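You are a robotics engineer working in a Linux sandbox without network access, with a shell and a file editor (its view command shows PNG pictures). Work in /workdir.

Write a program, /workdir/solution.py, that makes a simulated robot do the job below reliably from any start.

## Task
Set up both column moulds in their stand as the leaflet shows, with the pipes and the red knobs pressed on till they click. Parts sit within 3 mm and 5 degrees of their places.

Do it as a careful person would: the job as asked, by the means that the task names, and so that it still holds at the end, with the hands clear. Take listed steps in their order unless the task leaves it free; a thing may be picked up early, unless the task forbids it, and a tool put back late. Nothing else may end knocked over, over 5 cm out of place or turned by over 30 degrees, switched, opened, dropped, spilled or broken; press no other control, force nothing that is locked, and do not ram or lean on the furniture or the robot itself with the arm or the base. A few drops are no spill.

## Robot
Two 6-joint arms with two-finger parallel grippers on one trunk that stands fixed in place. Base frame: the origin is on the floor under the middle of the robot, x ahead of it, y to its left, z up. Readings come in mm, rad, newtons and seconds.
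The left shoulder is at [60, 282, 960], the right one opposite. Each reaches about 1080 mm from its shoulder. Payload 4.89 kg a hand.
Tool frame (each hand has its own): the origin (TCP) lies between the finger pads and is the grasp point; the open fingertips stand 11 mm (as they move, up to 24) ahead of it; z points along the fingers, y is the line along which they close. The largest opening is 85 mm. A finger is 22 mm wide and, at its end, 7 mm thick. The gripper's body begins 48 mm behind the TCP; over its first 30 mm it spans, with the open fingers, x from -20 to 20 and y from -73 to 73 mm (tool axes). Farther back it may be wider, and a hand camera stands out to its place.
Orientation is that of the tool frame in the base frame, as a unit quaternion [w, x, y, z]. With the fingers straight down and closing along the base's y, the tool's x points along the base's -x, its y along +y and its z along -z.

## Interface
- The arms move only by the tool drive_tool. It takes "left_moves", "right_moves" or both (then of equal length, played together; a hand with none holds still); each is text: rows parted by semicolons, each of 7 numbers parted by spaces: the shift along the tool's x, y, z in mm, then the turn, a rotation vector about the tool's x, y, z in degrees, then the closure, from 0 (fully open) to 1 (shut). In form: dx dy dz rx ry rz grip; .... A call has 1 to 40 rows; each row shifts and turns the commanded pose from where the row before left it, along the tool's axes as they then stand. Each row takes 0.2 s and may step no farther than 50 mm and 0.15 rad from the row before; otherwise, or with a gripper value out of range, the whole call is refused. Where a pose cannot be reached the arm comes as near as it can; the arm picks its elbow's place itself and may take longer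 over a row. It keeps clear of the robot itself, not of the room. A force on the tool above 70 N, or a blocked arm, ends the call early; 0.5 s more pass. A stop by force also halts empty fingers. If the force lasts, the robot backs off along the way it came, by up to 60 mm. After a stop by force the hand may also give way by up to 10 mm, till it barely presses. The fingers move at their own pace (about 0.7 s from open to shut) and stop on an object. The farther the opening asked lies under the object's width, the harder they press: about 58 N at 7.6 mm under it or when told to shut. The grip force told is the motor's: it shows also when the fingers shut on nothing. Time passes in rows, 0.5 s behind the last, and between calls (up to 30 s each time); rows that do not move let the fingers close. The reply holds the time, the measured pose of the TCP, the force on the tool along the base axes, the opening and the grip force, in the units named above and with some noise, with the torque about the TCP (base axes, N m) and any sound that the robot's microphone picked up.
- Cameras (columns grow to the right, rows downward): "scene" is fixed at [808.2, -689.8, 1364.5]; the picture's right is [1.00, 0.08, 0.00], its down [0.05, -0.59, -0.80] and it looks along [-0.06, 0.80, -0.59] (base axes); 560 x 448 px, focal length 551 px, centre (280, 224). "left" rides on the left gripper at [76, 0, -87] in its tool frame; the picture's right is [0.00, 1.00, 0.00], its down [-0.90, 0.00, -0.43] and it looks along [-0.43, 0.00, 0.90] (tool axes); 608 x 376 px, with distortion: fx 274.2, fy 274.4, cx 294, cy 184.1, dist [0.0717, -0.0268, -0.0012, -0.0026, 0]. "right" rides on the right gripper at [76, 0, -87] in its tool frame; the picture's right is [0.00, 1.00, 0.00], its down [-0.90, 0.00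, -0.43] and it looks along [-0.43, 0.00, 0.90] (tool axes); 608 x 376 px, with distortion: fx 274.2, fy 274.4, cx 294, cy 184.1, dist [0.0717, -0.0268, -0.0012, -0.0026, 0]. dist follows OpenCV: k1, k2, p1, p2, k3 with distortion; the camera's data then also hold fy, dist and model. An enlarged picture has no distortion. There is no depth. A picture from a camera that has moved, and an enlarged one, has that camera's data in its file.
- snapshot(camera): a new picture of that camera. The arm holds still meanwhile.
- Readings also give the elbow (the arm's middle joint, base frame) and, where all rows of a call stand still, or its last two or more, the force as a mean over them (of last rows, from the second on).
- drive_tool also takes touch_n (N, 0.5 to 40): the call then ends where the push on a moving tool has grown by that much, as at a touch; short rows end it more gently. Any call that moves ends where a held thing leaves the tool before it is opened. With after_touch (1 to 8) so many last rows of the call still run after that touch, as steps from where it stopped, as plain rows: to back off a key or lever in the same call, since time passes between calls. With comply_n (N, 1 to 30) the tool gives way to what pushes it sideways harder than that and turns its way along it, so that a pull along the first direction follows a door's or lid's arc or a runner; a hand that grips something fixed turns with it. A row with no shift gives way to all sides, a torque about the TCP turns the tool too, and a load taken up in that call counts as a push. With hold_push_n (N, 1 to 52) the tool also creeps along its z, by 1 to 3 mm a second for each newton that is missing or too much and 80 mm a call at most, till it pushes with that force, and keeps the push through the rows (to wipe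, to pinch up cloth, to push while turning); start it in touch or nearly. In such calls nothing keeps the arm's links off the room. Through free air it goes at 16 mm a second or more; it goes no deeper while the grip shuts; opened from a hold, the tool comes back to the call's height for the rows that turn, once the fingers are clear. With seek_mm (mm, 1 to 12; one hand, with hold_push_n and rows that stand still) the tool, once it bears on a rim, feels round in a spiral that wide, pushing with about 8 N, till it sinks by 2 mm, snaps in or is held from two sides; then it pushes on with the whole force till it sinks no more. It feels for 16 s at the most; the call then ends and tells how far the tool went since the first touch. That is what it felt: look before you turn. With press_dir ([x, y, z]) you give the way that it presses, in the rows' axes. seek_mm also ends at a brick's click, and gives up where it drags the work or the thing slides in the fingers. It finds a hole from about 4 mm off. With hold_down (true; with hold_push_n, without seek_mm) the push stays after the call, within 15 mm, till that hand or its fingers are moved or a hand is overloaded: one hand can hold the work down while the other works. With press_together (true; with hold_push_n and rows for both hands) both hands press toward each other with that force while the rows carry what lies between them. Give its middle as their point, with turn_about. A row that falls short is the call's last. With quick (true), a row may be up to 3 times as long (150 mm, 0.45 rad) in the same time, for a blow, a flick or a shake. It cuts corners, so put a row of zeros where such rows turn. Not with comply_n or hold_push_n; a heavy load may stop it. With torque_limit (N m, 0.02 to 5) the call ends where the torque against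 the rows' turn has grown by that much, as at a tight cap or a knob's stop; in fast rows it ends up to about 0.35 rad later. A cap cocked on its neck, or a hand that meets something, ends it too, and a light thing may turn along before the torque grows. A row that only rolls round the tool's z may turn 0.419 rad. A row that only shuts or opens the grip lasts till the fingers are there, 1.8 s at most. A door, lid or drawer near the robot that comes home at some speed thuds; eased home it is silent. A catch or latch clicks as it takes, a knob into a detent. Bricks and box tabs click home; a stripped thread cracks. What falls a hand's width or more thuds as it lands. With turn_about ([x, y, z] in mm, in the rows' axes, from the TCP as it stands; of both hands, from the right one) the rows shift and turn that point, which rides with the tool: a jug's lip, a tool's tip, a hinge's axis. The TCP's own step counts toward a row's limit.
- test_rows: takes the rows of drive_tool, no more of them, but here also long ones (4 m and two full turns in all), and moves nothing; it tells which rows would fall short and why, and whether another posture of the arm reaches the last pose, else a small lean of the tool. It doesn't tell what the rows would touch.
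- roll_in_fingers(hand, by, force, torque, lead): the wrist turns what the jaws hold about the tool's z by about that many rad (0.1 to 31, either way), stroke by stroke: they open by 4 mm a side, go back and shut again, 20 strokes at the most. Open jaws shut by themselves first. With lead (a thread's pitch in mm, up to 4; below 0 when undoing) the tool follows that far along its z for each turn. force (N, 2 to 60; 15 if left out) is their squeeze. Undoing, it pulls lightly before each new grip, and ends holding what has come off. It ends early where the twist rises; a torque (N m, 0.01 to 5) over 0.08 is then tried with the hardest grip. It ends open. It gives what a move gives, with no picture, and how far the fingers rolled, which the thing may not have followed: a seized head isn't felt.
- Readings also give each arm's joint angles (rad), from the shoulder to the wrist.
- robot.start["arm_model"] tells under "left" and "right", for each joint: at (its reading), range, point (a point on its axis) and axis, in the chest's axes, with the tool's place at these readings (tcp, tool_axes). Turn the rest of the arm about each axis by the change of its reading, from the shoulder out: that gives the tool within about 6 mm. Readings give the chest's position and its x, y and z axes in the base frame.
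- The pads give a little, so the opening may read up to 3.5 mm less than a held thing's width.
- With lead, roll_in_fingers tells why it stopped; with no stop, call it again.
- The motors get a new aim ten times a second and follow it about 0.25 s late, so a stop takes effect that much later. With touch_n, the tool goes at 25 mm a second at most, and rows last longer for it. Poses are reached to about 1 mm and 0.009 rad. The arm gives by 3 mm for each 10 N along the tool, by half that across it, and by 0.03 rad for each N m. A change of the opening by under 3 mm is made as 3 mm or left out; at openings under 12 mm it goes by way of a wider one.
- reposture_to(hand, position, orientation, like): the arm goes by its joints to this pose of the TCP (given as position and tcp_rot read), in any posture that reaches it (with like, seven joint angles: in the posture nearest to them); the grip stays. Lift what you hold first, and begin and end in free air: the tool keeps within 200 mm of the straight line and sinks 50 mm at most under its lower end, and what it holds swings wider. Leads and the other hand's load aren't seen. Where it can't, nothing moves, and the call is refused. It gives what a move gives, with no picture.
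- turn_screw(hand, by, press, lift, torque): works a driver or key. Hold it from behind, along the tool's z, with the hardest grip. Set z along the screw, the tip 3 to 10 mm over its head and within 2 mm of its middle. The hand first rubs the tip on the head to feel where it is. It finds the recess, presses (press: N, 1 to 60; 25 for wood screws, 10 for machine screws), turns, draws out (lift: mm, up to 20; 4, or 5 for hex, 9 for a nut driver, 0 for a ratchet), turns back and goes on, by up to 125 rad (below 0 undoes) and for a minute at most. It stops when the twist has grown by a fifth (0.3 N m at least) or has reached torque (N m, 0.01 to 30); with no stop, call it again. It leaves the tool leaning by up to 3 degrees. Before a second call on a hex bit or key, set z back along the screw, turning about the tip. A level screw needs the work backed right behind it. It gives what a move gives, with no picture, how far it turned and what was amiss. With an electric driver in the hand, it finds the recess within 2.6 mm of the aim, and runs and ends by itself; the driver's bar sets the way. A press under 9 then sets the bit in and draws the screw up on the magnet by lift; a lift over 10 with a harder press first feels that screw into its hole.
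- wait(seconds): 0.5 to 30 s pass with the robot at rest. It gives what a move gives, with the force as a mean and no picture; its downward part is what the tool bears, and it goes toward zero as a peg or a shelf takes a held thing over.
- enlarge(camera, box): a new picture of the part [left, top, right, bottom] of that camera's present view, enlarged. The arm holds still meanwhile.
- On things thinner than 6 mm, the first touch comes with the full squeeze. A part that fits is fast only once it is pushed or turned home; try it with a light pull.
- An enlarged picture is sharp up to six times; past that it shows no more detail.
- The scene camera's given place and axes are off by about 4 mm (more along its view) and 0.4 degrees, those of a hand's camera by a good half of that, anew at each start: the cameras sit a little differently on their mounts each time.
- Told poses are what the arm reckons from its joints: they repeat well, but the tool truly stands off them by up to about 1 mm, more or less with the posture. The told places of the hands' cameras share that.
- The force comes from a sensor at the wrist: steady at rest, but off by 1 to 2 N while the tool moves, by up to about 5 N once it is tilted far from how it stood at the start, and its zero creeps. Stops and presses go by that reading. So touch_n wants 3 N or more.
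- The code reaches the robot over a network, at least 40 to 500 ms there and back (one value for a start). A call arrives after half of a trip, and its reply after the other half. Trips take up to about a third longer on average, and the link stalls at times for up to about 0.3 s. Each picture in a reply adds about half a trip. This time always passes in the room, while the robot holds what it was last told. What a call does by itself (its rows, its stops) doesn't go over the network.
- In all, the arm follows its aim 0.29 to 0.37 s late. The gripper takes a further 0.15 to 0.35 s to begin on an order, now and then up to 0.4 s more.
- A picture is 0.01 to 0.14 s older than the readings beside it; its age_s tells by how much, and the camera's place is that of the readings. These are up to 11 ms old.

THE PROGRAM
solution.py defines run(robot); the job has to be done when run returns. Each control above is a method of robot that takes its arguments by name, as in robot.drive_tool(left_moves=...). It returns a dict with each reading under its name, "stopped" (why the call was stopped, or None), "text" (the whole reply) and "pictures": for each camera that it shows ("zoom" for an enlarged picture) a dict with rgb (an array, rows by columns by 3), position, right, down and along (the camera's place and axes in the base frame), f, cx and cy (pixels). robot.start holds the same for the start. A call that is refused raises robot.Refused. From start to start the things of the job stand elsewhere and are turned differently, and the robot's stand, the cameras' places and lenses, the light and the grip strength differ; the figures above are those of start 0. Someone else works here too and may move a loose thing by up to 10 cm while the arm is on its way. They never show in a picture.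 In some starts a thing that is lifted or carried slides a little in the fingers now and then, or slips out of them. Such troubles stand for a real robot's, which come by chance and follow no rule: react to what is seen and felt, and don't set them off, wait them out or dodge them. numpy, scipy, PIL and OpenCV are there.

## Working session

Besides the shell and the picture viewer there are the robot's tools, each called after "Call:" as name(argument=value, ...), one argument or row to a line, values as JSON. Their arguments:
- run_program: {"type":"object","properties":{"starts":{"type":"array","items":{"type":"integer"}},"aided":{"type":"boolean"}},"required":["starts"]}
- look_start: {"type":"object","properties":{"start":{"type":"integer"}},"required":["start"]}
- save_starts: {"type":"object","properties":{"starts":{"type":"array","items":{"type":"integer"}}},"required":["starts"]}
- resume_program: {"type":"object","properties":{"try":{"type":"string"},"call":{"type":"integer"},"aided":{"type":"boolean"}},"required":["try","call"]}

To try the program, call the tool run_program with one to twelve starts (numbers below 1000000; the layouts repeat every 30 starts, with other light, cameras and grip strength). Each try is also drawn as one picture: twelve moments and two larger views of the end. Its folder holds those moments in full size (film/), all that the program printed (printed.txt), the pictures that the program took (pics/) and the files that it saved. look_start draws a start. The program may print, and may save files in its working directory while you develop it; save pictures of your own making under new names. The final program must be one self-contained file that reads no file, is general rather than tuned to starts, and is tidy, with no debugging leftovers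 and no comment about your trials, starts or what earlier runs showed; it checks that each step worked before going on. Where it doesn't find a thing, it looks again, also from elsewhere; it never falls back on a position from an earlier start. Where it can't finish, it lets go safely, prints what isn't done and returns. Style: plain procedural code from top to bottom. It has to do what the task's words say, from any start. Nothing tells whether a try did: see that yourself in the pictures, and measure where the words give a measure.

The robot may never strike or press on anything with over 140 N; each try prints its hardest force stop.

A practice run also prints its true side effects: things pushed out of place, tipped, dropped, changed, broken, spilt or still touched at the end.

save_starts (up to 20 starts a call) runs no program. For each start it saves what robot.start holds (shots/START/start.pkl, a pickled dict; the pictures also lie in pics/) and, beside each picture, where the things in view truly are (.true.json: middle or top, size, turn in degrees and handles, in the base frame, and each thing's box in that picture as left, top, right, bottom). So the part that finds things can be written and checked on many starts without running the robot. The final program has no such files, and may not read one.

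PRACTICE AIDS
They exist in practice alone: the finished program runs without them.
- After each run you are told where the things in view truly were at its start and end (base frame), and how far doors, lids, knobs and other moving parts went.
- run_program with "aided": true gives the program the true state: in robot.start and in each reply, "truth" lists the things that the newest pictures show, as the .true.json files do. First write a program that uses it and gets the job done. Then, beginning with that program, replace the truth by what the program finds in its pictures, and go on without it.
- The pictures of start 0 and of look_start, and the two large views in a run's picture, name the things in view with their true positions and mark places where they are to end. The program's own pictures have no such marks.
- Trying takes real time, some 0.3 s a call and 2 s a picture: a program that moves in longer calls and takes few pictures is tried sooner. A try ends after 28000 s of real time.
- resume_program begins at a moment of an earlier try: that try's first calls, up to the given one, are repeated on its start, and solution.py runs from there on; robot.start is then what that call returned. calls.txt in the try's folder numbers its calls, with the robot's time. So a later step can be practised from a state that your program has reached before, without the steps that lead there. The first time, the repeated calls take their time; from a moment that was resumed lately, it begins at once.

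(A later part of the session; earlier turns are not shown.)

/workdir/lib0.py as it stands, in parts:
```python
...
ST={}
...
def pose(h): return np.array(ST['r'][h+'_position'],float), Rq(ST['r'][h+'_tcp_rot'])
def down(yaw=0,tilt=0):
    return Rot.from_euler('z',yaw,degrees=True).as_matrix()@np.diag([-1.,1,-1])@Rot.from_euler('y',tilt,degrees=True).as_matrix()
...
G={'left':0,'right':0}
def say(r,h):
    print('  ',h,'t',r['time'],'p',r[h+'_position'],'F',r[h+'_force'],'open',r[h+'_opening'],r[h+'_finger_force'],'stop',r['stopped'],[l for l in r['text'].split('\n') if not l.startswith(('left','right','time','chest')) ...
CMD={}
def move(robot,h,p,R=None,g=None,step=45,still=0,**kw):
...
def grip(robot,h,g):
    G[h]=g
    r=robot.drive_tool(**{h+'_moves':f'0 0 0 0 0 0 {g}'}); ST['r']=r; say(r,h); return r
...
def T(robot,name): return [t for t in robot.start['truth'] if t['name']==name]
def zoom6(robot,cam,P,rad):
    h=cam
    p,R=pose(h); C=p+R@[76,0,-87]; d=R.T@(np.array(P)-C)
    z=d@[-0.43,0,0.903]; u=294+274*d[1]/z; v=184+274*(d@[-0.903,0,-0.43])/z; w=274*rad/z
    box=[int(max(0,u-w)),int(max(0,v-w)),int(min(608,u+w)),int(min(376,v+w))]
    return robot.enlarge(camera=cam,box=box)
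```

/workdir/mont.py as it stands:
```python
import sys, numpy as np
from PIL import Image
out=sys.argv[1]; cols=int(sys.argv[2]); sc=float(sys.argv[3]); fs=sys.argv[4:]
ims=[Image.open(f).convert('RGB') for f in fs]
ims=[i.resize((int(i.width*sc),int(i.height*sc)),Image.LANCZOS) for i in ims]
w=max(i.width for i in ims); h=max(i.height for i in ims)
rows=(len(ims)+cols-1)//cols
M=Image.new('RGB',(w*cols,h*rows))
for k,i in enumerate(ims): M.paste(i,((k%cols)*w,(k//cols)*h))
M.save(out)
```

Call:
run_program(
  starts=[5],
  aided=true,
)

```text
start 5: the program ran to its end; ended at 65 s after 51 calls; force stops 0; side effects: none; picture: runs/007_start5/film.png
truly, at the start (base frame, mm): column stand middle [453.0, -20.0, 750.0], turned 172.0 degrees; end cup middle [330.0, 322.0, 761.0], turned -92.0 degrees; pull rod middle [472.0, -183.0, 826.0], turned -101.0 degrees; guide lid middle [400.0, -232.0, 758.0], turned 84.0 degrees; end cup middle [308.0, 234.0, 761.0], turned 0.0 degrees; pull rod middle [459.0, -326.0, 826.0], turned -107.0 degrees; guide lid middle [369.0, -324.0, 758.0], turned 148.0 degrees; column pipe middle [411.0, 297.0, 774.0], turned -54.0 degrees; pull knob middle [321.0, -201.0, 760.0], turned -158.0 degrees; column pipe middle [416.0, 209.0, 774.0], turned 134.0 degrees; pull knob middle [293.0, -276.0, 760.0], turned 73.0 degrees; column mould leaflet middle [723.0, 19.0, 873.0], turned -89.0 degrees; face cloth middle [561.0, -557.0, 760.0], its own corners [[581.0, -483.0, 745.0], [505.0, -546.0, 743.0], [539.0, -700.0, 743.0], [658.0, -496.0, 745.0]], 35% lying open; rod board middle [392.0, -252.0, 744.0], turned -107.0 degrees; pipe board middle [380.0, 268.0, 744.0], turned -92.0 degrees
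truly, at the end (base frame, mm): column stand middle [453.0, -20.0, 750.0], turned 172.0 degrees; end cup middle [330.0, 322.0, 761.0], turned -92.0 degrees; pull rod middle [472.0, -183.0, 826.0], turned -101.0 degrees; guide lid middle [400.0, -234.0, 758.0], turned 85.0 degrees; end cup middle [308.0, 234.0, 761.0], turned 0.0 degrees; pull rod middle [561.0, -303.0, 757.0], turned -72.0 degrees; guide lid middle [369.0, -324.0, 758.0], turned 148.0 degrees; column pipe middle [411.0, 297.0, 774.0], turned -54.0 degrees; pull knob middle [373.0, -170.0, 761.0], turned 35.0 degrees; column pipe middle [416.0, 209.0, 774.0], turned 134.0 degrees; pull knob middle [293.0, -276.0, 760.0], turned 73.0 degrees; pipe board middle [380.0, 268.0, 744.0], turned -92.0 degrees; rod board middle [392.0, -252.0, 744.0], turned -107.0 degrees; face cloth middle [561.0, -557.0, 760.0], its own corners [[581.0, -483.0, 745.0], [505.0, -546.0, 743.0], [539.0, -700.0, 743.0], [658.0, -496.0, 745.0]], 35% lying open; column mould leaflet middle [723.0, 19.0, 873.0], turned -89.0 degrees
.0 21.0 stop None []
   right t 26.9 p [399.9, -80.6, 1039.9] F [2.8, 4.1, -1.0] open 0.0 21.3 stop None []
   right t 28.9 p [399.2, -250.5, 1040.7] F [2.4, 4.8, -1.1] open 0.0 21.2 stop None []
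   right t 30.5 p [413.2, -239.2, 1049.1] F [1.5, 4.4, -0.5] open 0.0 21.1 stop None []
      err [-58.8 -56.2 -30.9] [ 0.9791 -0.9813  0.9745]
   right t 31.4 p [412.4, -237.1, 1049.2] F [1.3, 4.3, -0.2] open 0.0 21.5 stop None []
      err [ 12.8 -79.2  49.9] [0.0005 0.0022 0.0017]
   right t 33.1 p [412.4, -237.1, 1049.2] F [1.1, 4.2, -0.3] open 84.8 0.0 stop None []
   right t 34.0 p [413.6, -237.2, 1048.2] F [1.2, 4.6, -0.3] open 84.8 0.0 stop None []
      err [-58.4 -54.2  88.2] [ 0.0088 -0.0022  0.0074]
   right t 35.0 p [413.5, -237.2, 1049.1] F [0.9, 4.3, -0.4] open 84.8 0.1 stop None []
      err [13.5 -5.2 89.1] [ 0.992  -0.9829  0.9784]
   right t 35.9 p [413.5, -238.1, 1047.0] F [1.5, 4.4, -0.4] open 84.8 0.0 stop None []
      err [ 13.5  -6.1 270. ] [0. 0. 0.]
   right t 37.6 p [413.5, -238.1, 1047.0] F [1.2, 4.6, -0.3] open 48.0 0.0 stop None []
   right t 38.5 p [399.9, -231.9, 1079.8] F [1.1, 4.6, -0.7] open 48.0 0.0 stop None []
   right t 39.6 p [400.0, -175.7, 1073.0] F [1.7, 4.3, -0.5] open 48.0 0.0 stop None []
      err [   0.  -215.7   33. ] [-0.1687  0.1868 -0.1707]
   right t 41.3 p [400.0, -129.6, 1039.8] F [2.1, 4.0, -1.2] open 48.0 0.1 stop None []
   right t 42.5 p [399.7, -139.0, 1043.6] F [1.6, 4.7, -0.8] open 48.0 0.0 stop None []
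      err [ -0.3  93.  -36.4] [ 1.1186 -1.1186  1.1162]
   right t 44.6 p [413.6, -237.6, 1048.1] F [1.8, 4.8, -1.1] open 48.0 0.0 stop None []
   right t 45.9 p [413.6, -237.5, 1048.1] F [1.8, 4.8, -1.2] open 84.8 0.0 stop None []
   right t 47.0 p [403.9, -234.0, 981.3] F [1.9, 4.5, -0.6] open 84.8 0.0 stop None []
      err [ 3.9 -2.  21.3] [0.0011 0.003  0.0008]
   right t 48.1 p [450.3, -299.1, 1000.7] F [1.8, 4.4, -0.7] open 84.8 0.0 stop None []
   left t 50.7 p [361.3, 322.7, 913.0] F [0.6, -1.2, 0.0] open 85.3 0.1 stop None []
   left t 52.5 p [301.0, 322.1, 865.3] F [-0.1, 0.6, 0.4] open 85.3 0.1 stop None []
      err [2.9  0.1  1.71] [0.0018 0.0244 0.0022]
   left t 56.0 p [329.8, 290.3, 864.0] F [0.0, 0.5, -0.1] open 85.3 0.1 stop None []
   left t 59.4 p [442.0, 296.6, 922.8] F [0.5, -1.2, -0.3] open 85.3 0.1 stop None []
   left t 61.5 p [379.2, 296.7, 873.1] F [-0.2, 0.5, 0.5] open 85.3 0.0 stop None []
   left t 64.9 p [411.3, 264.2, 872.9] F [-0.5, 0.9, 0.0] open 85.3 0.2 stop None []
```

```bash
cd /workdir; P=runs/007_start5/pics; rm -f tmp/a.png; python3 mont.py tmp/a.png 3 1 $(ls $P/*zoom.png | sed -n '1,5p;7,10p'); for f in $P/*zoom.json; do echo $f $(python3 -c "import json;c=json.load(open('$f'));print(c['position'],c['f'],c['cx'],c['cy'])"); done
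```

```text
runs/007_start5/pics/009_zoom.json [399.9, 59.4, 1241.6] 1758.2 303.9 179.7
runs/007_start5/pics/011_zoom.json [400.0, 59.3, 1241.4] 1785.0 1752.0 181.9
runs/007_start5/pics/023_zoom.json [399.9, 59.7, 1241.4] 953.0 305.3 183.7
runs/007_start5/pics/024_zoom.json [399.9, 59.8, 1241.4] 967.3 909.4 183.6
runs/007_start5/pics/026_zoom.json [400.0, 59.3, 1241.4] 978.2 1086.1 186.9
runs/007_start5/pics/038_zoom.json [400.0, 59.7, 1241.3] 1060.2 307.5 185.1
runs/007_start5/pics/041_zoom.json [400.0, 59.5, 1241.4] 1089.6 1186.9 184.5
runs/007_start5/pics/049_zoom.json [331.3, 322.2, 1024.5] 1221.4 310.3 191.2
runs/007_start5/pics/052_zoom.json [213.9, 321.7, 940.1] 999.4 307.3 196.1
runs/007_start5/pics/054_zoom.json [329.9, 201.1, 936.8] 998.7 307.3 192.5
runs/007_start5/pics/057_zoom.json [411.2, 297.3, 1033.9] 703.5 302.2 191.3
runs/007_start5/pics/059_zoom.json [289.8, 297.2, 945.3] 570.6 303.4 191.8
runs/007_start5/pics/062_zoom.json [411.2, 174.8, 945.5] 573.6 303.4 188.6
```

View /workdir/tmp/a.png

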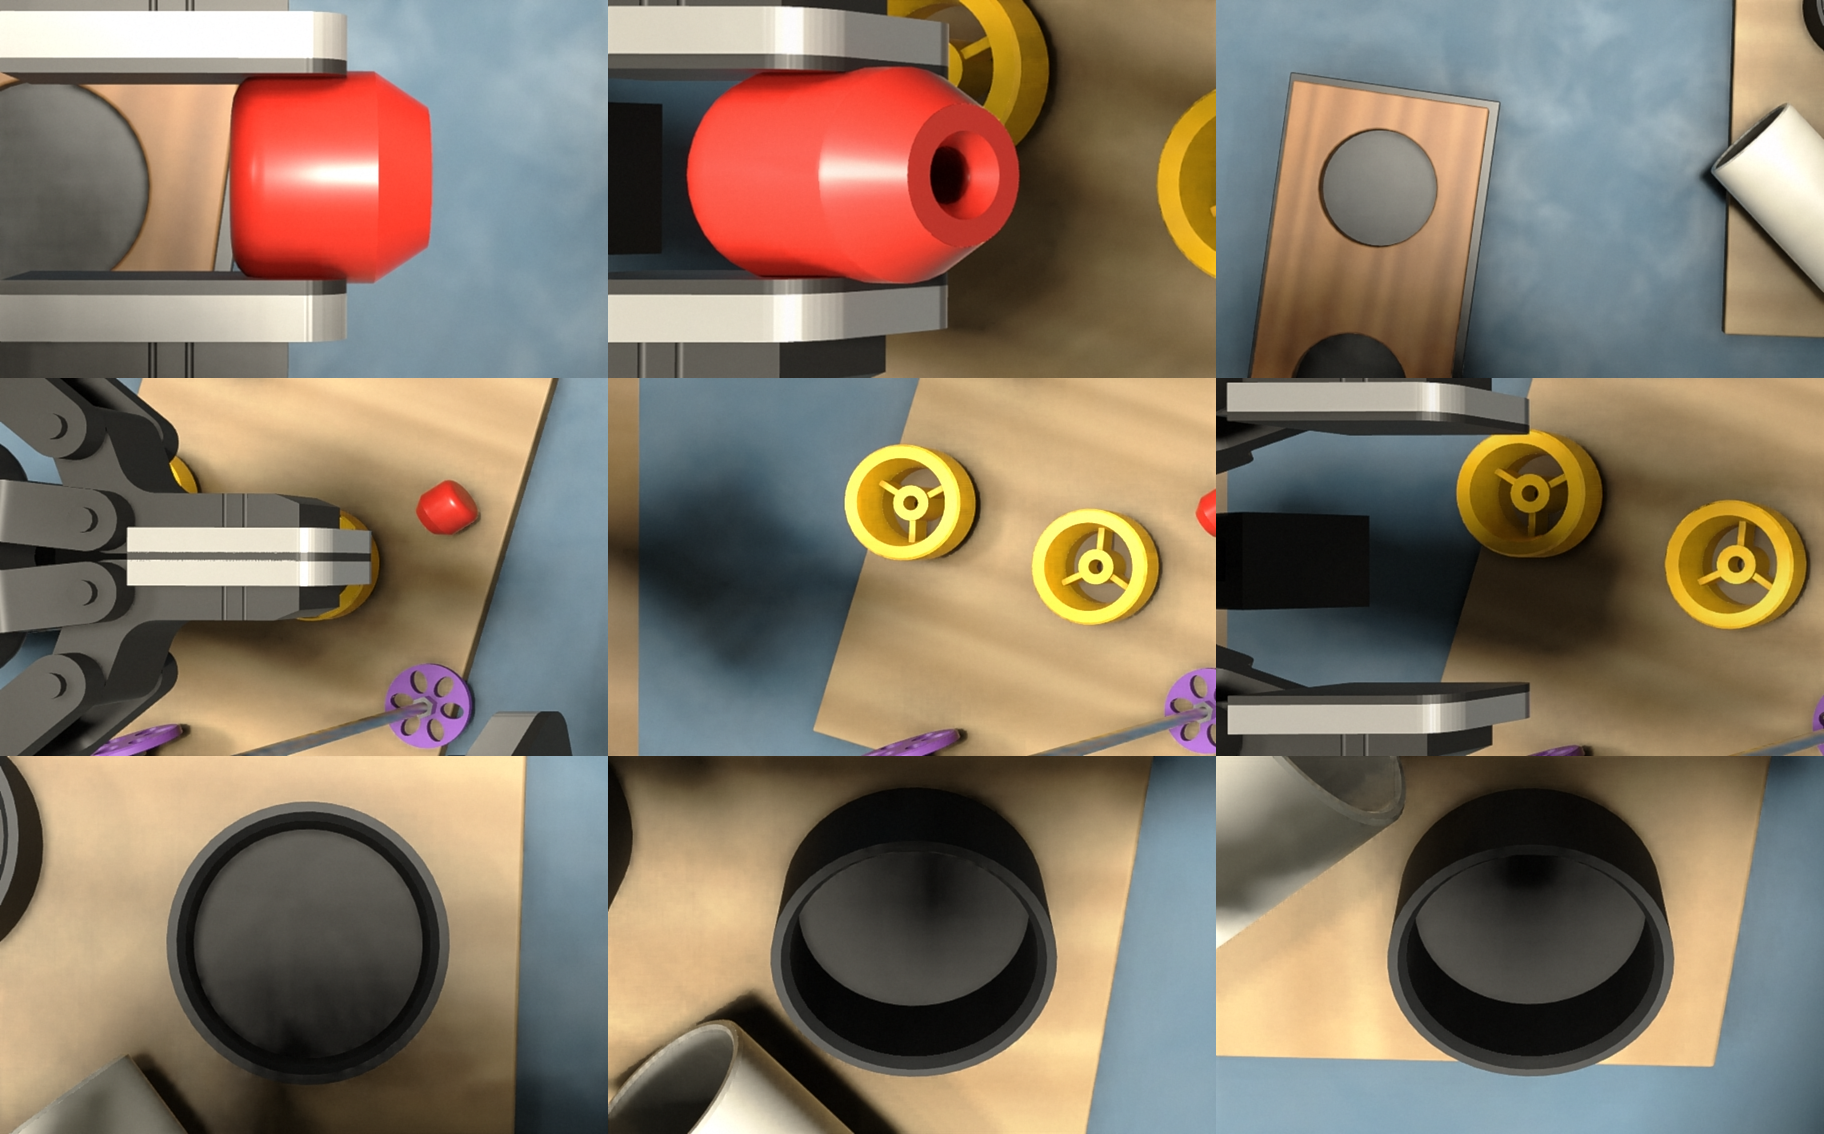

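```bash
cd /workdir; python3 - <<'EOF'
import json;c=json.load(open('runs/006_start5/pics/003_zoom.json'));print(c)
import numpy as np
def g(u,v,z=760):
    d=np.array(c['along'])+np.array(c['right'])*(u/1.2-c['cx'])/c['f']+np.array(c['down'])*(v/1.2-c['cy'])/c['f']
    return np.array(c['position'])+d*(z-c['position'][2])/d[2]
print(g(382,120),g(352,335),g(320,120),g(444,120),g(290,7),g(497,35),g(443,448),g(235,420))
EOF
cat > exp.py <<'EOF'
def gw(w): return float(np.clip(1-w/85,0,1))
def tip(w): return np.interp(w,[0,25,55,85],[24,23.5,20.3,11])
def press(robot,h,n,rows=10,**kw):
    r=robot.drive_tool(**{h+'_moves':';'.join([f'0 0 0 0 0 0 {G[h]}']*rows)},hold_push_n=n,**kw); ST['r']=r; CMD[h]=pose(h); print('PRESS',n); say(r,h); return r
def pick(robot,h,c,z,w,R=None,hi=960,op=85):
    move(robot,h,[c[0],c[1],hi],down(0) if R is None else R,g=gw(op))
    move(robot,h,[c[0],c[1],z],still=1)
    grip(robot,h,gw(w-8))
    move(robot,h,[c[0],c[1],hi])
def run(robot):
    ST['r']=robot.start
    st=T(robot,'column stand')[0]; a=np.radians(st['yaw'])
    H=[np.array(st['centre'][:2])+s*50*np.array([np.cos(a),np.sin(a)]) for s in(1,-1)]
    move(robot,'right',[450,-350,1050])
    h='left'
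    for k in range(2):
        print('CUP');c=T(robot,'end cup')[k]['centre']
        pick(robot,h,c,774-9+tip(58),58,hi=880)
        move(robot,h,[*H[k],880]); zoom6(robot,h,[*H[k],860],50)
        move(robot,h,[*H[k],803],still=1); zoom6(robot,h,[*H[k],770],50)
        move(robot,h,[*H[k],770],step=3,touch_n=6)
        grip(robot,h,0); move(robot,h,[*H[k],880])
        zoom6(robot,h,[*H[k],770],50)
    for k in range(2):
        print('PIPE');t=T(robot,'column pipe')[k]; c=np.array(t['centre'],float); y=t['yaw']+90
        if np.cos(np.radians(y))<0: y+=180
        ax=np.array([np.cos(np.radians(y)),np.sin(np.radians(y)),0])
        R=down(y,-45) if (down(y,-45)[:,2]@ax>0) else down(y,45)
        g=c-ax*25-R[:,2]*8
        move(robot,h,g+[0,0,150],R,g=gw(70)); move(robot,h,g-R[:,2]*50); move(robot,h,g,still=1); grip(robot,h,gw(40))
        move(robot,h,g+[0,0,170]); zoom6(robot,h,c+[0,0,170],70)
        R2=down(0,-45) if down(0,-45)[0,2]<0 else down(0,45)
        S=np.array([400,130,740+80.])-R2[:,2]*8
        move(robot,h,S+[0,0,100],R2); move(robot,h,S+[0,0,8]); zoom6(robot,h,[400,130,790],70)
        move(robot,h,S-[0,0,8],step=2,touch_n=4); grip(robot,h,0)
        move(robot,h,CMD[h][0]-R2[:,2]*50); move(robot,h,[400,130,940],down(0))
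        pick(robot,h,[400,130],850-25+tip(50),50,hi=990)
        move(robot,h,[*H[k],990]);move(robot,h,[*H[k],885],still=1); zoom6(robot,h,[*H[k],820],70)
        move(robot,h,[*H[k],850],step=2,touch_n=6)
        for n in (10,20,30,45): press(robot,h,n)
        grip(robot,h,0); move(robot,h,[*H[k],960])
        zoom6(robot,h,[*H[k],830],70)
    move(robot,h,[450,350,1050])
    h='right'
    for k in range(2):
        print('ROD');c=T(robot,'pull rod')[k]['centre']
        pick(robot,h,c,904-25+24,6,hi=1040,op=40)
        move(robot,h,[*H[k],1040],still=1); zoom6(robot,h,[*H[k],940],100)
        move(robot,h,[*H[k],915]);move(robot,h,[*H[k],890],step=2,touch_n=4)
        grip(robot,h,gw(40)); move(robot,h,[*H[k],1000])
        zoom6(robot,h,[*H[k],880],40)
    for k in range(2):
        print('LID');c=T(robot,'guide lid')[k]['centre']
        pick(robot,h,c,767-9+tip(56),56,hi=960)
        move(robot,h,[*H[k],960]);move(robot,h,[*H[k],942],still=1); zoom6(robot,h,[*H[k],915],40)
        move(robot,h,[*H[k],870],step=3,touch_n=5)
        zoom6(robot,h,[*H[k],870],40)
        grip(robot,h,0); move(robot,h,[*H[k],960])
    for k in range(2):
        print('KNOB');c=T(robot,'pull knob')[k]['centre']
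        pick(robot,h,c,771-15+tip(24),24,hi=960,op=50)
        move(robot,h,[*H[k],960]);move(robot,h,[*H[k],942],still=1); zoom6(robot,h,[*H[k],910],25)
        move(robot,h,[*H[k],915],step=2,touch_n=5)
        for n in (10,20,30,45): press(robot,h,n)
        grip(robot,h,gw(50)); move(robot,h,[*H[k],980])
        zoom6(robot,h,[*H[k],900],40)
EOF
cat lib0.py exp.py > solution.py
```

```text
{'position': [419.3, -20.9, 1010.7], 'right': [0.0001, 1.0, 0.0024], 'down': [1.0, -0.0001, -0.0014], 'along': [-0.0013, 0.0024, -1.0], 'f': 437.9, 'cx': 304.8, 'cy': 131.6, 'age_s': 0.055}
[400.88047533 -12.5471446  760.        ] [503.4111403  -26.86830303 760.        ] [400.88273299 -42.12574841 760.        ] [400.87821638  17.04821843 760.        ] [346.9643568  -56.43727011 760.        ] [360.28203828  42.37917603 760.        ] [557.31337577  16.52236819 760.        ] [543.84163562 -82.61485122 760.        ]
```

Call:
run_program(
  starts=[5],
  aided=true,
)

```text
start 5: the program ran to its end; ended at 267 s after 156 calls; force stops 0; side effects: none; picture: runs/008_start5/film.png
truly, at the start (base frame, mm): column stand middle [453.0, -20.0, 750.0], turned 172.0 degrees; end cup middle [330.0, 322.0, 761.0], turned -92.0 degrees; pull rod middle [472.0, -183.0, 826.0], turned -101.0 degrees; guide lid middle [400.0, -232.0, 758.0], turned 84.0 degrees; end cup middle [308.0, 234.0, 761.0], turned 0.0 degrees; pull rod middle [459.0, -326.0, 826.0], turned -107.0 degrees; guide lid middle [369.0, -324.0, 758.0], turned 148.0 degrees; column pipe middle [411.0, 297.0, 774.0], turned -54.0 degrees; pull knob middle [321.0, -201.0, 760.0], turned -158.0 degrees; column pipe middle [416.0, 209.0, 774.0], turned 134.0 degrees; pull knob middle [293.0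, -276.0, 760.0], turned 73.0 degrees; column mould leaflet middle [723.0, 19.0, 873.0], turned -89.0 degrees; face cloth middle [561.0, -557.0, 760.0], its own corners [[581.0, -483.0, 745.0], [505.0, -546.0, 743.0], [539.0, -700.0, 743.0], [658.0, -496.0, 745.0]], 35% lying open; rod board middle [392.0, -252.0, 744.0], turned -107.0 degrees; pipe board middle [380.0, 268.0, 744.0], turned -92.0 degrees
truly, at the end (base frame, mm): column stand middle [454.0, -16.0, 750.0], turned 170.0 degrees; end cup middle [403.0, -8.0, 760.0], turned -94.0 degrees; pull rod middle [404.0, -12.0, 829.0], turned -100.0 degrees; guide lid middle [404.0, -12.0, 775.0], turned 73.0 degrees; end cup middle [505.0, -25.0, 760.0], turned 4.0 degrees; pull rod middle [503.0, -28.0, 829.0], turned -99.0 degrees; guide lid middle [503.0, -28.0, 775.0], turned 145.0 degrees; column pipe middle [333.0, 366.0, 774.0], turned -7.0 degrees; pull knob middle [404.0, -12.0, 906.0], turned -157.0 degrees; column pipe middle [460.0, 232.0, 774.0], turned -66.0 degrees; pull knob middle [503.0, -28.0, 906.0], turned 68.0 degrees; column mould leaflet middle [723.0, 19.0, 873.0], turned -89.0 degrees; pipe board middle [381.0, 268.0, 744.0], turned -92.0 degrees; rod board middle [392.0, -252.0, 744.0], turned -107.0 degrees
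 far along as the tool got"]
      err [ 1.11  0.24 11.9 ] [0.    0.002 0.002]
PRESS 10
   right t 225.7 p [405.0, -12.7, 926.3] F [0.0, 0.1, 9.4] open 23.7 22.1 stop None []
PRESS 20
   right t 228.4 p [405.1, -12.0, 923.9] F [-0.5, 0.3, 18.3] open 23.7 22.1 stop None ['heard: snap']
PRESS 30
   right t 231.1 p [405.7, -12.3, 908.9] F [-0.4, 0.1, 20.7] open 23.2 21.1 stop None []
PRESS 45
   right t 233.8 p [405.1, -11.4, 880.0] F [-4.9, -2.2, 43.1] open 20.0 15.0 stop None []
   right t 236.2 p [405.6, -11.5, 880.3] F [-0.1, -0.1, 0.0] open 49.6 0.0 stop None []
   right t 237.5 p [403.4, -14.0, 961.7] F [0.1, 0.2, -0.3] open 49.6 0.1 stop None []
      err [ -0.09  -0.96 -18.3 ] [-0.006  0.008  0.   ]
KNOB
   right t 239.8 p [291.8, -275.3, 960.6] F [0.1, -0.2, -0.2] open 49.6 0.0 stop None []
   right t 241.7 p [292.0, -275.7, 780.6] F [-0.3, 0.0, 0.3] open 49.6 0.1 stop None []
   right t 244.1 p [292.1, -275.7, 780.6] F [0.2, -0.2, 0.3] open 23.9 22.0 stop None []
   right t 245.8 p [292.1, -275.8, 960.8] F [-0.3, 0.1, -0.6] open 23.7 21.6 stop None []
   right t 249.0 p [502.4, -27.4, 960.1] F [-0.3, -0.4, -0.2] open 23.7 21.8 stop None []
   right t 250.9 p [502.6, -27.6, 942.2] F [-0.2, 0.0, -0.2] open 23.7 21.3 stop None []
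   right t 253.9 p [502.9, -26.6, 926.7] F [-0.3, 0.3, 1.7] open 23.7 21.5 stop stopped in row 11 (right hand): the force on the tool changed by as much as was asked; the commanded pose now lies on the row's line, as far along as the tool got ["stopped in row 11 (right hand): the force on the tool changed by as much as was asked; the commanded pose now lies on the row's line, as far along as the tool got"]
      err [ 0.39  0.36 11.7 ] [-0.002  0.     0.   ]
PRESS 10
   right t 256.7 p [502.9, -27.2, 925.9] F [-1.0, 0.3, 9.4] open 23.7 21.5 stop None []
PRESS 20
   right t 259.4 p [503.1, -26.4, 924.4] F [-0.9, -0.1, 19.8] open 23.7 21.5 stop None ['heard: snap']
PRESS 30
   right t 262.1 p [503.2, -26.7, 908.4] F [-0.7, 0.0, 20.9] open 23.2 20.7 stop None []
PRESS 45
   right t 263.9 p [502.2, -27.3, 880.6] F [-0.1, -0.1, 0.7] open 18.8 5.6 stop stopped in row 7 (right hand): the held thing left the tool; the commanded pose is now the measured one ['stopped in row 7 (right hand): the held thing left the tool; the commanded pose is now the measured one']
   right t 265.4 p [502.2, -27.2, 880.7] F [-0.2, 0.1, 0.2] open 50.0 0.2 stop None []
   right t 266.7 p [502.6, -27.1, 980.6] F [-0.2, 0.0, -0.7] open 50.0 0.0 stop None []
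```

```bash
cd /workdir; sed -i "s/'stop',r\['stopped'\],\[l for l in r\['text'\].split('\\\\n') if not l.startswith((/'stop',(r['stopped'] or '')[:90],[l for l in r['text'].split('\\\\n') if not l.startswith(('stopped',/" lib0.py; grep -n "'stop'" lib0.py | cut -c1-50; grep -v "^ *err" runs/008_start5/printed.txt | sed 's/\["stopped.*//; s/; the commanded pose.*//; s/stop None \[\]//; s/the force on the tool changed by as much as was asked/TOUCH/' | awk 'NR<=8 || (NR>=17 && NR<=43)' | cut -c1-170
```

```text
19:    print('  ',h,'t',r['time'],'p',r[h+'_positi
   right t 1.7 p [449.5, -350.4, 1049.8] F [-0.2, 0.1, -0.3] open 85.3 0.0 
CUP
   left t 4.6 p [329.2, 320.9, 879.3] F [0.3, 0.2, 0.4] open 85.3 0.0 
   left t 6.1 p [329.4, 321.2, 784.4] F [0.0, 0.1, 0.1] open 85.3 0.1 
   left t 8.2 p [329.3, 321.1, 784.5] F [-0.4, 0.2, 1.7] open 58.0 29.0 
   left t 9.6 p [329.2, 321.3, 880.0] F [0.0, 0.3, -0.7] open 58.0 29.3 
   left t 12.0 p [403.2, -14.8, 880.0] F [-0.3, 0.3, -0.2] open 58.0 29.1 
   left t 13.4 p [403.3, -13.5, 802.9] F [0.0, -0.1, 0.0] open 58.0 29.6 
   left t 27.4 p [502.5, -27.8, 880.7] F [0.0, 0.6, -0.5] open 58.0 28.9 
   left t 28.8 p [503.1, -27.5, 803.9] F [0.1, 0.2, -0.2] open 58.0 29.0 
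   left t 30.9 p [503.8, -27.5, 792.1] F [0.5, 0.0, 0.1] open 58.0 29.7 stop stopped in row 7 (left hand): TOUCH
   left t 32.4 p [503.8, -27.4, 792.1] F [0.1, 0.2, 0.2] open 84.8 0.1 
   left t 33.6 p [502.0, -26.0, 880.5] F [0.1, -0.2, -0.4] open 84.8 0.1 
PIPE
   left t 36.0 p [385.3, 279.3, 929.5] F [-1.2, 3.3, 0.9] open 70.0 0.0 
   left t 37.4 p [356.6, 258.7, 816.2] F [0.0, 4.9, 6.9] open 70.0 0.8 
   left t 38.7 p [383.3, 278.3, 784.3] F [-4.7, 4.6, 18.0] open 72.8 0.1 
   left t 44.5 p [383.1, 277.9, 788.5] F [-4.9, 2.4, 33.2] open 48.9 11.0 
   left t 46.6 p [388.9, 277.7, 944.8] F [-1.6, 4.1, 0.1] open 50.8 0.1 
   left t 49.9 p [406.4, 129.2, 925.5] F [1.5, -0.8, -0.1] open 40.0 0.1 
   left t 51.2 p [405.9, 129.5, 833.1] F [1.5, -1.7, -0.2] open 40.0 0.1 
   left t 53.6 p [405.7, 129.5, 817.2] F [1.0, -1.1, -0.5] open 40.0 0.1 
   left t 55.1 p [405.7, 129.5, 817.2] F [1.3, -1.1, -0.5] open 85.3 0.1 
   left t 56.2 p [441.9, 129.8, 852.9] F [1.2, -1.1, -0.3] open 85.3 0.0 
   left t 58.2 p [400.3, 129.4, 939.5] F [0.4, 0.2, -0.6] open 85.3 0.0 
   left t 59.3 p [400.4, 129.5, 990.1] F [0.2, -0.2, 0.0] open 85.3 0.0 
   left t 61.0 p [400.2, 130.2, 845.5] F [-0.1, 0.1, 0.0] open 85.3 0.1 
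   left t 62.7 p [400.2, 130.2, 845.6] F [0.0, 0.2, -0.1] open 41.6 0.0 
   left t 64.2 p [400.4, 129.1, 989.7] F [0.0, -0.1, -0.3] open 41.6 0.1 
   left t 65.7 p [404.2, -13.9, 989.2] F [-0.1, -0.1, -0.3] open 41.6 0.2 
   left t 67.2 p [404.2, -13.4, 883.8] F [0.2, 0.2, 0.2] open 41.6 0.0 
   left t 71.7 p [404.5, -13.7, 850.4] F [-0.3, 0.4, -0.3] open 41.6 0.0 
PRESS 10
   left t 74.4 p [404.4, -13.5, 814.0] F [0.1, 0.0, -0.1] open 41.6 0.0 
PRESS 20
```

View /workdir/runs/008_start5/film.png

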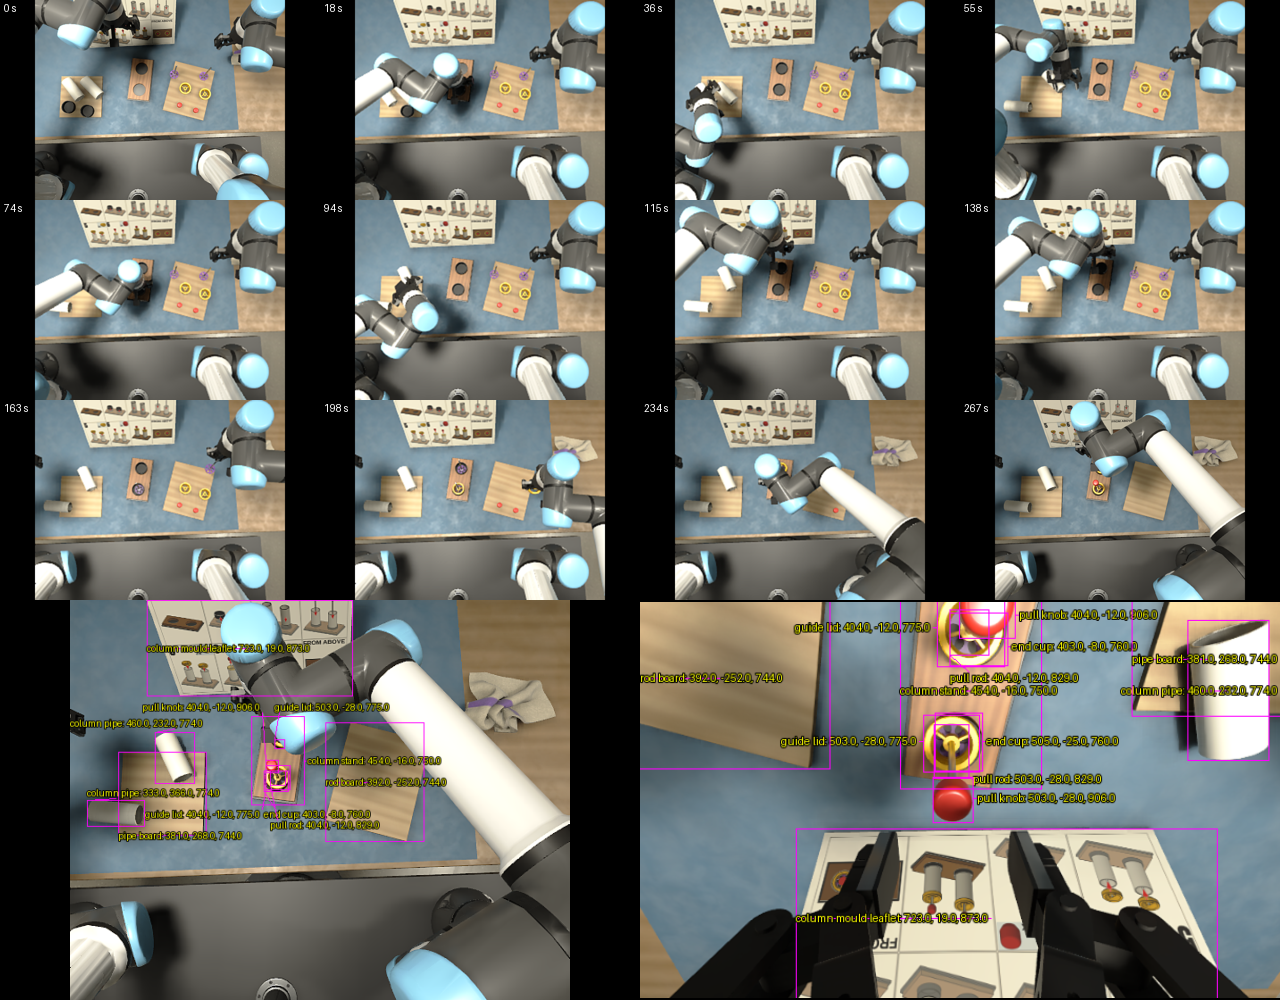

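```bash
cd /workdir
python3 - <<'EOF'
s=open('exp.py').read()
s=s.replace("s*50*","s*52*")
s=s.replace("""        R=down(y,-45) if (down(y,-45)[:,2]@ax>0) else down(y,45)
""","""        ax=-ax; R=down(y,45)
""")
s=s.replace("R2=down(0,-45) if down(0,-45)[0,2]<0 else down(0,45)","R2=down(0,-40)").replace("R=down(y,45)","R=down(y,50)")
s=s.replace("""    h='left'
    for k in range(2):
        print('CUP')""","""    h='left'
    c=robot.start['pictures']['scene']; P=np.array([480,-60,1100.]); v=P-c['position']; v/=np.linalg.norm(v)
    for k in range(2):
        print('CUP')""")
s=s.replace("for n in (10,20,30,45): press(robot,h,n)\n        grip(robot,h,0); move(robot,h,[*H[k],960])","""grip(robot,h,0); move(robot,h,[*H[k],900]); grip(robot,h,gw(41)); move(robot,h,[*H[k],880],step=2,touch_n=5)
        for n in (10,15,20,30,45): press(robot,h,n)
        move(robot,h,[*H[k],960],g=0)""")
s=s.replace("for n in (10,20,30,45): press(robot,h,n)\n        grip(robot,h,gw(50));","""grip(robot,h,gw(50)); move(robot,h,[*H[k],960]); zoom6(robot,h,[*H[k],905],25); grip(robot,h,gw(3)); move(robot,h,[*H[k],930],step=2,touch_n=5)
        for n in (10,15,20,30,45): press(robot,h,n)
        move(robot,h,[*H[k],960]);grip(robot,h,gw(50));""")
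s+='''
    move(robot,'right',[500,-300,1000],down(90,0),g=0)
    move(robot,'left',[420,250,1100],down(0,0))
    move(robot,'left',[420,100,1100],down(90,-40))
    robot.snapshot(camera='left');print(ST['r']['text'])
    move(robot,'right',[420,-170,1000],down(0,0),g=0)
    robot.snapshot(camera='left');print(ST['r']['text'])
    move(robot,'right',[420,-170,1000],down(90,0),g=0)
    robot.snapshot(camera='left');print(ST['r']['text'])
'''
open('exp.py','w').write(s)
EOF
cat lib0.py exp.py > solution.py
```

```text
(no output)
```

Call:
run_program(
  starts=[5],
  aided=true,
)

```text
start 5: the program ran to its end; ended at 312 s after 186 calls; force stops 0; side effects: none; picture: runs/009_start5/film.png
truly, at the start (base frame, mm): column stand middle [453.0, -20.0, 750.0], turned 172.0 degrees; end cup middle [330.0, 322.0, 761.0], turned -92.0 degrees; pull rod middle [472.0, -183.0, 826.0], turned -101.0 degrees; guide lid middle [400.0, -232.0, 758.0], turned 84.0 degrees; end cup middle [308.0, 234.0, 761.0], turned 0.0 degrees; pull rod middle [459.0, -326.0, 826.0], turned -107.0 degrees; guide lid middle [369.0, -324.0, 758.0], turned 148.0 degrees; column pipe middle [411.0, 297.0, 774.0], turned -54.0 degrees; pull knob middle [321.0, -201.0, 760.0], turned -158.0 degrees; column pipe middle [416.0, 209.0, 774.0], turned 134.0 degrees; pull knob middle [293.0, -276.0, 760.0], turned 73.0 degrees; column mould leaflet middle [723.0, 19.0, 873.0], turned -89.0 degrees; face cloth middle [561.0, -557.0, 760.0], its own corners [[581.0, -483.0, 745.0], [505.0, -546.0, 743.0], [539.0, -700.0, 743.0], [658.0, -496.0, 745.0]], 35% lying open; rod board middle [392.0, -252.0, 744.0], turned -107.0 degrees; pipe board middle [380.0, 268.0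, 744.0], turned -92.0 degrees
truly, at the end (base frame, mm): column stand middle [453.0, -20.0, 750.0], turned 172.0 degrees; end cup middle [402.0, -12.0, 760.0], turned -69.0 degrees; pull rod middle [403.0, -11.0, 829.0], turned -101.0 degrees; guide lid middle [456.0, -278.0, 758.0], turned 81.0 degrees; end cup middle [505.0, -27.0, 760.0], turned -1.0 degrees; pull rod middle [505.0, -24.0, 829.0], turned -109.0 degrees; guide lid middle [505.0, -24.0, 775.0], turned 141.0 degrees; column pipe middle [358.0, 282.0, 774.0], turned 111.0 degrees; pull knob middle [403.0, -11.0, 906.0], turned -157.0 degrees; column pipe middle [501.0, 93.0, 765.0], turned 116.0 degrees; pull knob middle [505.0, -24.0, 906.0], turned 63.0 degrees; rod board middle [392.0, -252.0, 744.0], turned -107.0 degrees; column mould leaflet middle [723.0, 19.0, 873.0], turned -89.0 degrees; pipe board middle [380.0, 268.0, 744.0], turned -92.0 degrees
.1, 2.7, -0.6] open 85.3 0.0 stop  []
time: 304.9
left_position: [422.1, 99.0, 1100.7]
left_tcp_rot: [0.241, -0.664, 0.666, 0.241]
left_force: [-1.1, 2.7, -0.6]
left_moment: [-0.23, -0.08, -0.06]
left_opening: 85.3
left_finger_force: 0.0
left_joint angles: [0.695, 0.25, 0.0, 1.419, 1.176, 2.086, 2.396]
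left_elbow: [136.0, 347.1, 1372.2]
right_position: [499.9, -299.7, 999.9]
right_tcp_rot: [0.001, -0.707, 0.707, -0.003]
right_force: [-0.6, 0.2, -0.6]
right_moment: [0.0, -0.07, 0.01]
right_opening: 85.3
right_finger_force: 0.1
right_joint angles: [-0.03, -0.072, 0.0, 2.014, 1.948, 1.574, -1.6]
right_elbow: [30.2, -412.1, 1383.9]
left joints allow a turn about the tool's z of: [5.411, -0.524]
chest position: [-0.2, -0.1, 960.1]
chest axes: [[1.0, -0.0001, 0.0], [0.0001, 1.0, -0.0001], [0.0, 0.0001, 1.0]]
   right t 308.2 p [419.5, -169.8, 999.4] F [-0.1, 0.1, -0.8] open 85.3 0.1 stop  []
time: 308.2
left_position: [422.1, 99.0, 1100.8]
left_tcp_rot: [0.241, -0.664, 0.665, 0.242]
left_force: [-1.1, 3.0, -0.6]
left_moment: [-0.28, -0.1, -0.07]
left_opening: 85.3
left_finger_force: 0.0
left_joint angles: [0.695, 0.25, 0.0, 1.419, 1.176, 2.087, 2.396]
left_elbow: [135.9, 347.9, 1372.1]
right_position: [419.5, -169.8, 999.4]
right_tcp_rot: [0.002, 0.0, 1.0, 0.001]
right_force: [-0.1, 0.1, -0.8]
right_moment: [0.02, -0.01, 0.01]
right_opening: 85.3
right_finger_force: 0.1
right_joint angles: [0.297, -0.119, 0.0, 2.058, 1.944, 1.571, 0.297]
right_elbow: [9.9, -427.9, 1382.0]
right joints allow a turn about the tool's z of: [2.618, -3.316]
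chest position: [-0.2, -0.1, 960.1]
chest axes: [[1.0, 0.0, 0.0], [0.0, 1.0, 0.0], [0.0, 0.0, 1.0]]
   right t 311.4 p [419.5, -169.6, 999.6] F [0.0, 0.0, -0.6] open 85.3 0.1 stop  []
time: 311.4
left_position: [422.1, 99.0, 1100.8]
left_tcp_rot: [0.241, -0.664, 0.665, 0.242]
left_force: [-1.1, 3.0, -0.7]
left_moment: [-0.25, -0.1, -0.07]
left_opening: 85.3
left_finger_force: 0.1
left_joint angles: [0.695, 0.25, 0.0, 1.419, 1.176, 2.087, 2.396]
left_elbow: [135.9, 347.9, 1372.1]
right_position: [419.5, -169.6, 999.6]
right_tcp_rot: [0.002, -0.706, 0.708, 0.001]
right_force: [0.0, 0.0, -0.6]
right_moment: [0.02, 0.01, 0.0]
right_opening: 85.3
right_finger_force: 0.1
right_joint angles: [0.297, -0.117, 0.0, 2.054, 1.941, 1.569, -1.272]
right_elbow: [9.9, -427.9, 1382.0]
right joints allow a turn about the tool's z of: [4.189, -1.745]
chest position: [-0.2, -0.1, 960.1]
chest axes: [[1.0, 0.0, 0.0], [0.0, 1.0, 0.0], [0.0, 0.0, 1.0]]
```

```bash
cd /workdir; grep -E "^(CUP|PIPE|ROD|LID|KNOB|PRESS)|stopped|heard|err" -A0 runs/009_start5/printed.txt | grep -v "^ *err"| sed 's/stopped in row.*hand)://; s/the force on the tool changed by as much.*/TOUCH/' | tr '\n' ' ' | sed 's/CUP\|PIPE\|ROD\|LID\|KNOB/\n&/g; s/  */ /g'| cut -c1-520; echo; grep -A1 PRESS runs/009_start5/printed.txt | grep -v -- '--' | paste - - | head -15| cut -c1-140
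```

```text
CUP -- left t 15.8 p [401.5, -12.7, 783.4] F [0.5, -0.3, -0.1] open 58.0 29.3 stop TOUCH -- 
CUP -- left t 31.9 p [504.7, -28.3, 783.5] F [0.2, 0.2, 0.2] open 58.0 29.7 stop TOUCH -- 
PIPE -- PRESS 10 -- PRESS 15 -- PRESS 20 -- PRESS 30 -- PRESS 45 -- 
PIPE -- PRESS 10 -- PRESS 15 -- PRESS 20 -- PRESS 30 -- PRESS 45 -- -- 
ROD -- right t 162.4 p [401.2, -13.2, 905.7] F [0.2, 0.0, 0.1] open 6.0 35.8 stop TOUCH -- 
ROD -- right t 178.7 p [504.7, -26.0, 905.2] F [-0.2, -0.1, 1.3] open 6.0 35.2 stop TOUCH -- 
LID -- 
LID -- 
KNOB -- right t 232.9 p [401.8, -13.9, 927.9] F [-0.2, 0.0, 1.9] open 23.7 22.4 stop TOUCH -- right t 239.9 p [401.6, -12.4, 942.5] F [-0.3, -0.4, 0.7] open 0.0 7.6 stop TOUCH PRESS 10 -- PRESS 15 -- PRESS 20 right t 248.1 p [402.1, -12.1, 940.5] F [-0.7, -0.5, 19.1] open 0.0 27.2 stop ['heard: snap'] PRESS 30 -- PRESS 45 -- right t 255.1 p [399.3, -14.5, 941.8] F [0.6, 0.4, 1.1] open 2.0 0.0 stop the held thing left the tool; the commanded pose is now the [] -- 
KNOB -- right t 272.0 p [504.8, -26.9, 925.2] F [-0.5, 0.1, 1.1] open 23.7 21.6 stop TOUCH -- right t 279.3 p [504.5, -27.2, 942.2] F [-0.2, -0.3, 1.2] open 0.0 11.6 stop TOUCH PRESS 10 -- PRESS 15 right t 284.7 p [504.3, -26.5, 940.5] F [-0.9, -0.8, 15.7] open 0.0 26.6 stop ['heard: snap'] PRESS 20 -- PRESS 30 -- PRESS 45 -- right t 294.4 p [502.8, -28.3, 941.6] F [0.2, 0.3, 0.7] open 2.0 0.1 stop the held thing left the tool; the commanded pose is now the [] 

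PRESS 10	   left t 78.1 p [400.8, -12.0, 844.9] F [-0.1, 0.2, 0.3] open 41.2 0.1 stop  []
PRESS 15	   left t 80.8 p [401.1, -12.3, 794.9] F [-2.2, 1.5, 10.3] open 41.6 0.9 stop  []
PRESS 20	   left t 84.3 p [401.5, -15.6, 792.4] F [-3.9, -4.1, 20.2] open 40.7 5.1 stop  []
PRESS 30	   left t 87.0 p [401.7, -14.3, 789.2] F [-3.0, -0.7, 29.6] open 40.7 3.1 stop  []
PRESS 45	   left t 89.7 p [401.7, -15.6, 788.7] F [-6.2, -3.1, 44.4] open 41.6 6.0 stop  []
PRESS 10	   left t 134.9 p [504.3, -27.4, 841.0] F [-0.3, -0.3, 0.0] open 40.7 0.0 stop  []
PRESS 15	   left t 137.7 p [504.2, -26.7, 794.5] F [-5.1, 2.7, 21.0] open 41.6 3.3 stop  []
PRESS 20	   left t 140.4 p [504.3, -26.8, 794.5] F [-4.9, 2.5, 20.2] open 41.6 3.5 stop  []
PRESS 30	   left t 143.8 p [504.7, -26.6, 794.1] F [-7.6, 6.0, 30.9] open 39.2 5.6 stop  []
PRESS 45	   left t 146.5 p [505.1, -22.4, 789.9] F [-8.7, 21.1, 44.3] open 47.2 17.4 stop  []
PRESS 10	   right t 242.6 p [401.4, -12.8, 941.8] F [-0.6, -0.2, 9.8] open 0.0 27.0 stop  []
PRESS 15	   right t 245.3 p [401.7, -12.4, 941.5] F [-0.5, -0.5, 14.6] open 0.0 27.4 stop  []
PRESS 20	   right t 248.1 p [402.1, -12.1, 940.5] F [-0.7, -0.5, 19.1] open 0.0 27.2 stop  ['heard: snap']
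PRESS 30	   right t 250.8 p [402.5, -11.8, 940.2] F [-1.0, -0.5, 29.8] open 0.0 27.0 stop  []
PRESS 45	   right t 253.5 p [403.2, -10.8, 940.1] F [-1.6, -0.9, 45.9] open 0.0 27.1 stop  []
```

```bash
cd /workdir; awk '/^PIPE/{n++; c=0} n>=1 && c++<12' runs/009_start5/printed.txt | head -24 | cut -c1-150; awk '/^LID/{n++; c=0} n==1 && c++<7' runs/009_start5/printed.txt | cut -c1-150; P=runs/009_start5/pics; ls $P/*.png | xargs -n1 basename | tr '\n' ' ';  rm -f tmp/a.png; python3 mont.py tmp/a.png 2 1 $(ls $P/*zoom.png | sed -n '7,8p') $(ls $P/*_left.png | tail -2)
```

```text
PIPE
   left t 37.1 p [436.1, 315.7, 929.1] F [1.7, -2.1, -0.6] open 70.0 0.0 stop  []
   left t 38.5 p [467.5, 337.9, 811.0] F [1.7, -1.9, -0.3] open 70.0 0.0 stop  []
   left t 39.8 p [437.0, 316.0, 778.4] F [1.8, -1.3, -0.2] open 70.0 0.1 stop  []
   left t 41.4 p [437.0, 316.1, 778.4] F [1.9, -1.6, -0.3] open 40.0 0.1 stop  []
   left t 43.0 p [435.7, 315.9, 948.2] F [1.4, -1.2, -0.8] open 40.0 0.2 stop  []
   left t 46.3 p [394.0, 130.3, 925.7] F [-0.8, 3.5, 0.6] open 40.0 0.1 stop  []
   left t 47.6 p [394.7, 130.8, 833.5] F [-0.9, 3.2, 0.5] open 40.0 0.0 stop  []
   left t 50.1 p [394.4, 130.4, 818.2] F [-0.6, 3.8, 1.0] open 40.0 0.0 stop  []
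   left t 51.6 p [394.3, 130.4, 818.1] F [-0.8, 3.6, 0.8] open 85.3 0.1 stop  []
   left t 52.7 p [361.8, 130.7, 856.0] F [-1.3, 3.2, 0.2] open 85.3 0.0 stop  []
   left t 54.4 p [399.1, 129.9, 940.1] F [0.1, 0.3, -0.5] open 85.3 0.1 stop  []
PIPE
   left t 94.5 p [437.6, 230.6, 929.7] F [1.6, -2.0, -0.3] open 70.4 0.1 stop  []
   left t 95.8 p [465.4, 257.4, 811.8] F [1.7, -0.9, -0.6] open 70.4 0.2 stop  []
   left t 97.1 p [437.7, 230.7, 780.2] F [2.9, -1.9, 2.6] open 70.4 0.1 stop  []
   left t 98.6 p [437.7, 230.7, 780.1] F [1.6, -1.7, -0.1] open 40.5 0.0 stop  []
   left t 100.1 p [438.0, 230.2, 949.8] F [1.5, -1.7, -1.0] open 40.5 0.1 stop  []
   left t 103.6 p [394.5, 129.9, 927.0] F [-1.3, 4.0, 0.5] open 40.5 0.0 stop  []
   left t 104.9 p [394.6, 129.5, 833.8] F [-1.2, 3.4, 0.6] open 40.5 0.1 stop  []
   left t 107.3 p [394.5, 129.8, 819.1] F [-1.1, 3.0, 0.5] open 40.5 0.1 stop  []
   left t 109.0 p [394.5, 129.9, 818.7] F [-1.0, 3.2, 0.5] open 85.3 0.0 stop  []
   left t 110.2 p [362.8, 129.9, 857.2] F [-1.1, 3.7, 0.1] open 85.3 0.1 stop  []
   left t 111.9 p [399.6, 129.8, 940.8] F [0.1, 0.4, -0.2] open 85.3 0.1 stop  []
LID
   right t 183.4 p [399.3, -232.4, 958.9] F [0.2, 0.2, 0.1] open 85.3 0.0 stop  []
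   right t 185.3 p [398.7, -232.2, 777.3] F [-0.2, -0.2, 0.6] open 85.3 0.0 stop  []
   right t 186.8 p [398.7, -232.2, 777.3] F [-0.1, 0.0, 0.4] open 48.4 0.1 stop  []
   right t 188.5 p [398.3, -231.8, 959.7] F [-0.3, 0.1, -0.2] open 48.4 0.0 stop  []
   right t 190.2 p [400.7, -13.1, 959.5] F [-0.2, -0.2, -0.1] open 48.4 0.1 stop  []
   right t 191.3 p [401.7, -13.2, 941.6] F [-0.4, -0.1, 0.5] open 48.4 0.0 stop  []
000_left.png 000_right.png 000_scene.png 009_zoom.png 011_zoom.png 016_zoom.png 023_zoom.png 026_zoom.png 031_zoom.png 038_zoom.png 042_zoom.png 056_zoom.png 072_zoom.png 080_zoom.png 083_zoom.png 097_zoom.png 112_zoom.png 120_zoom.png 126_zoom.png 133_zoom.png 139_zoom.png 147_zoom.png 149_zoom.png 159_zoom.png 162_zoom.png 172_zoom.png 176_zoom.png 189_zoom.png 196_zoom.png 201_zoom.png 213_zoom.png 218_left.png 220_left.png 222_left.png 
```

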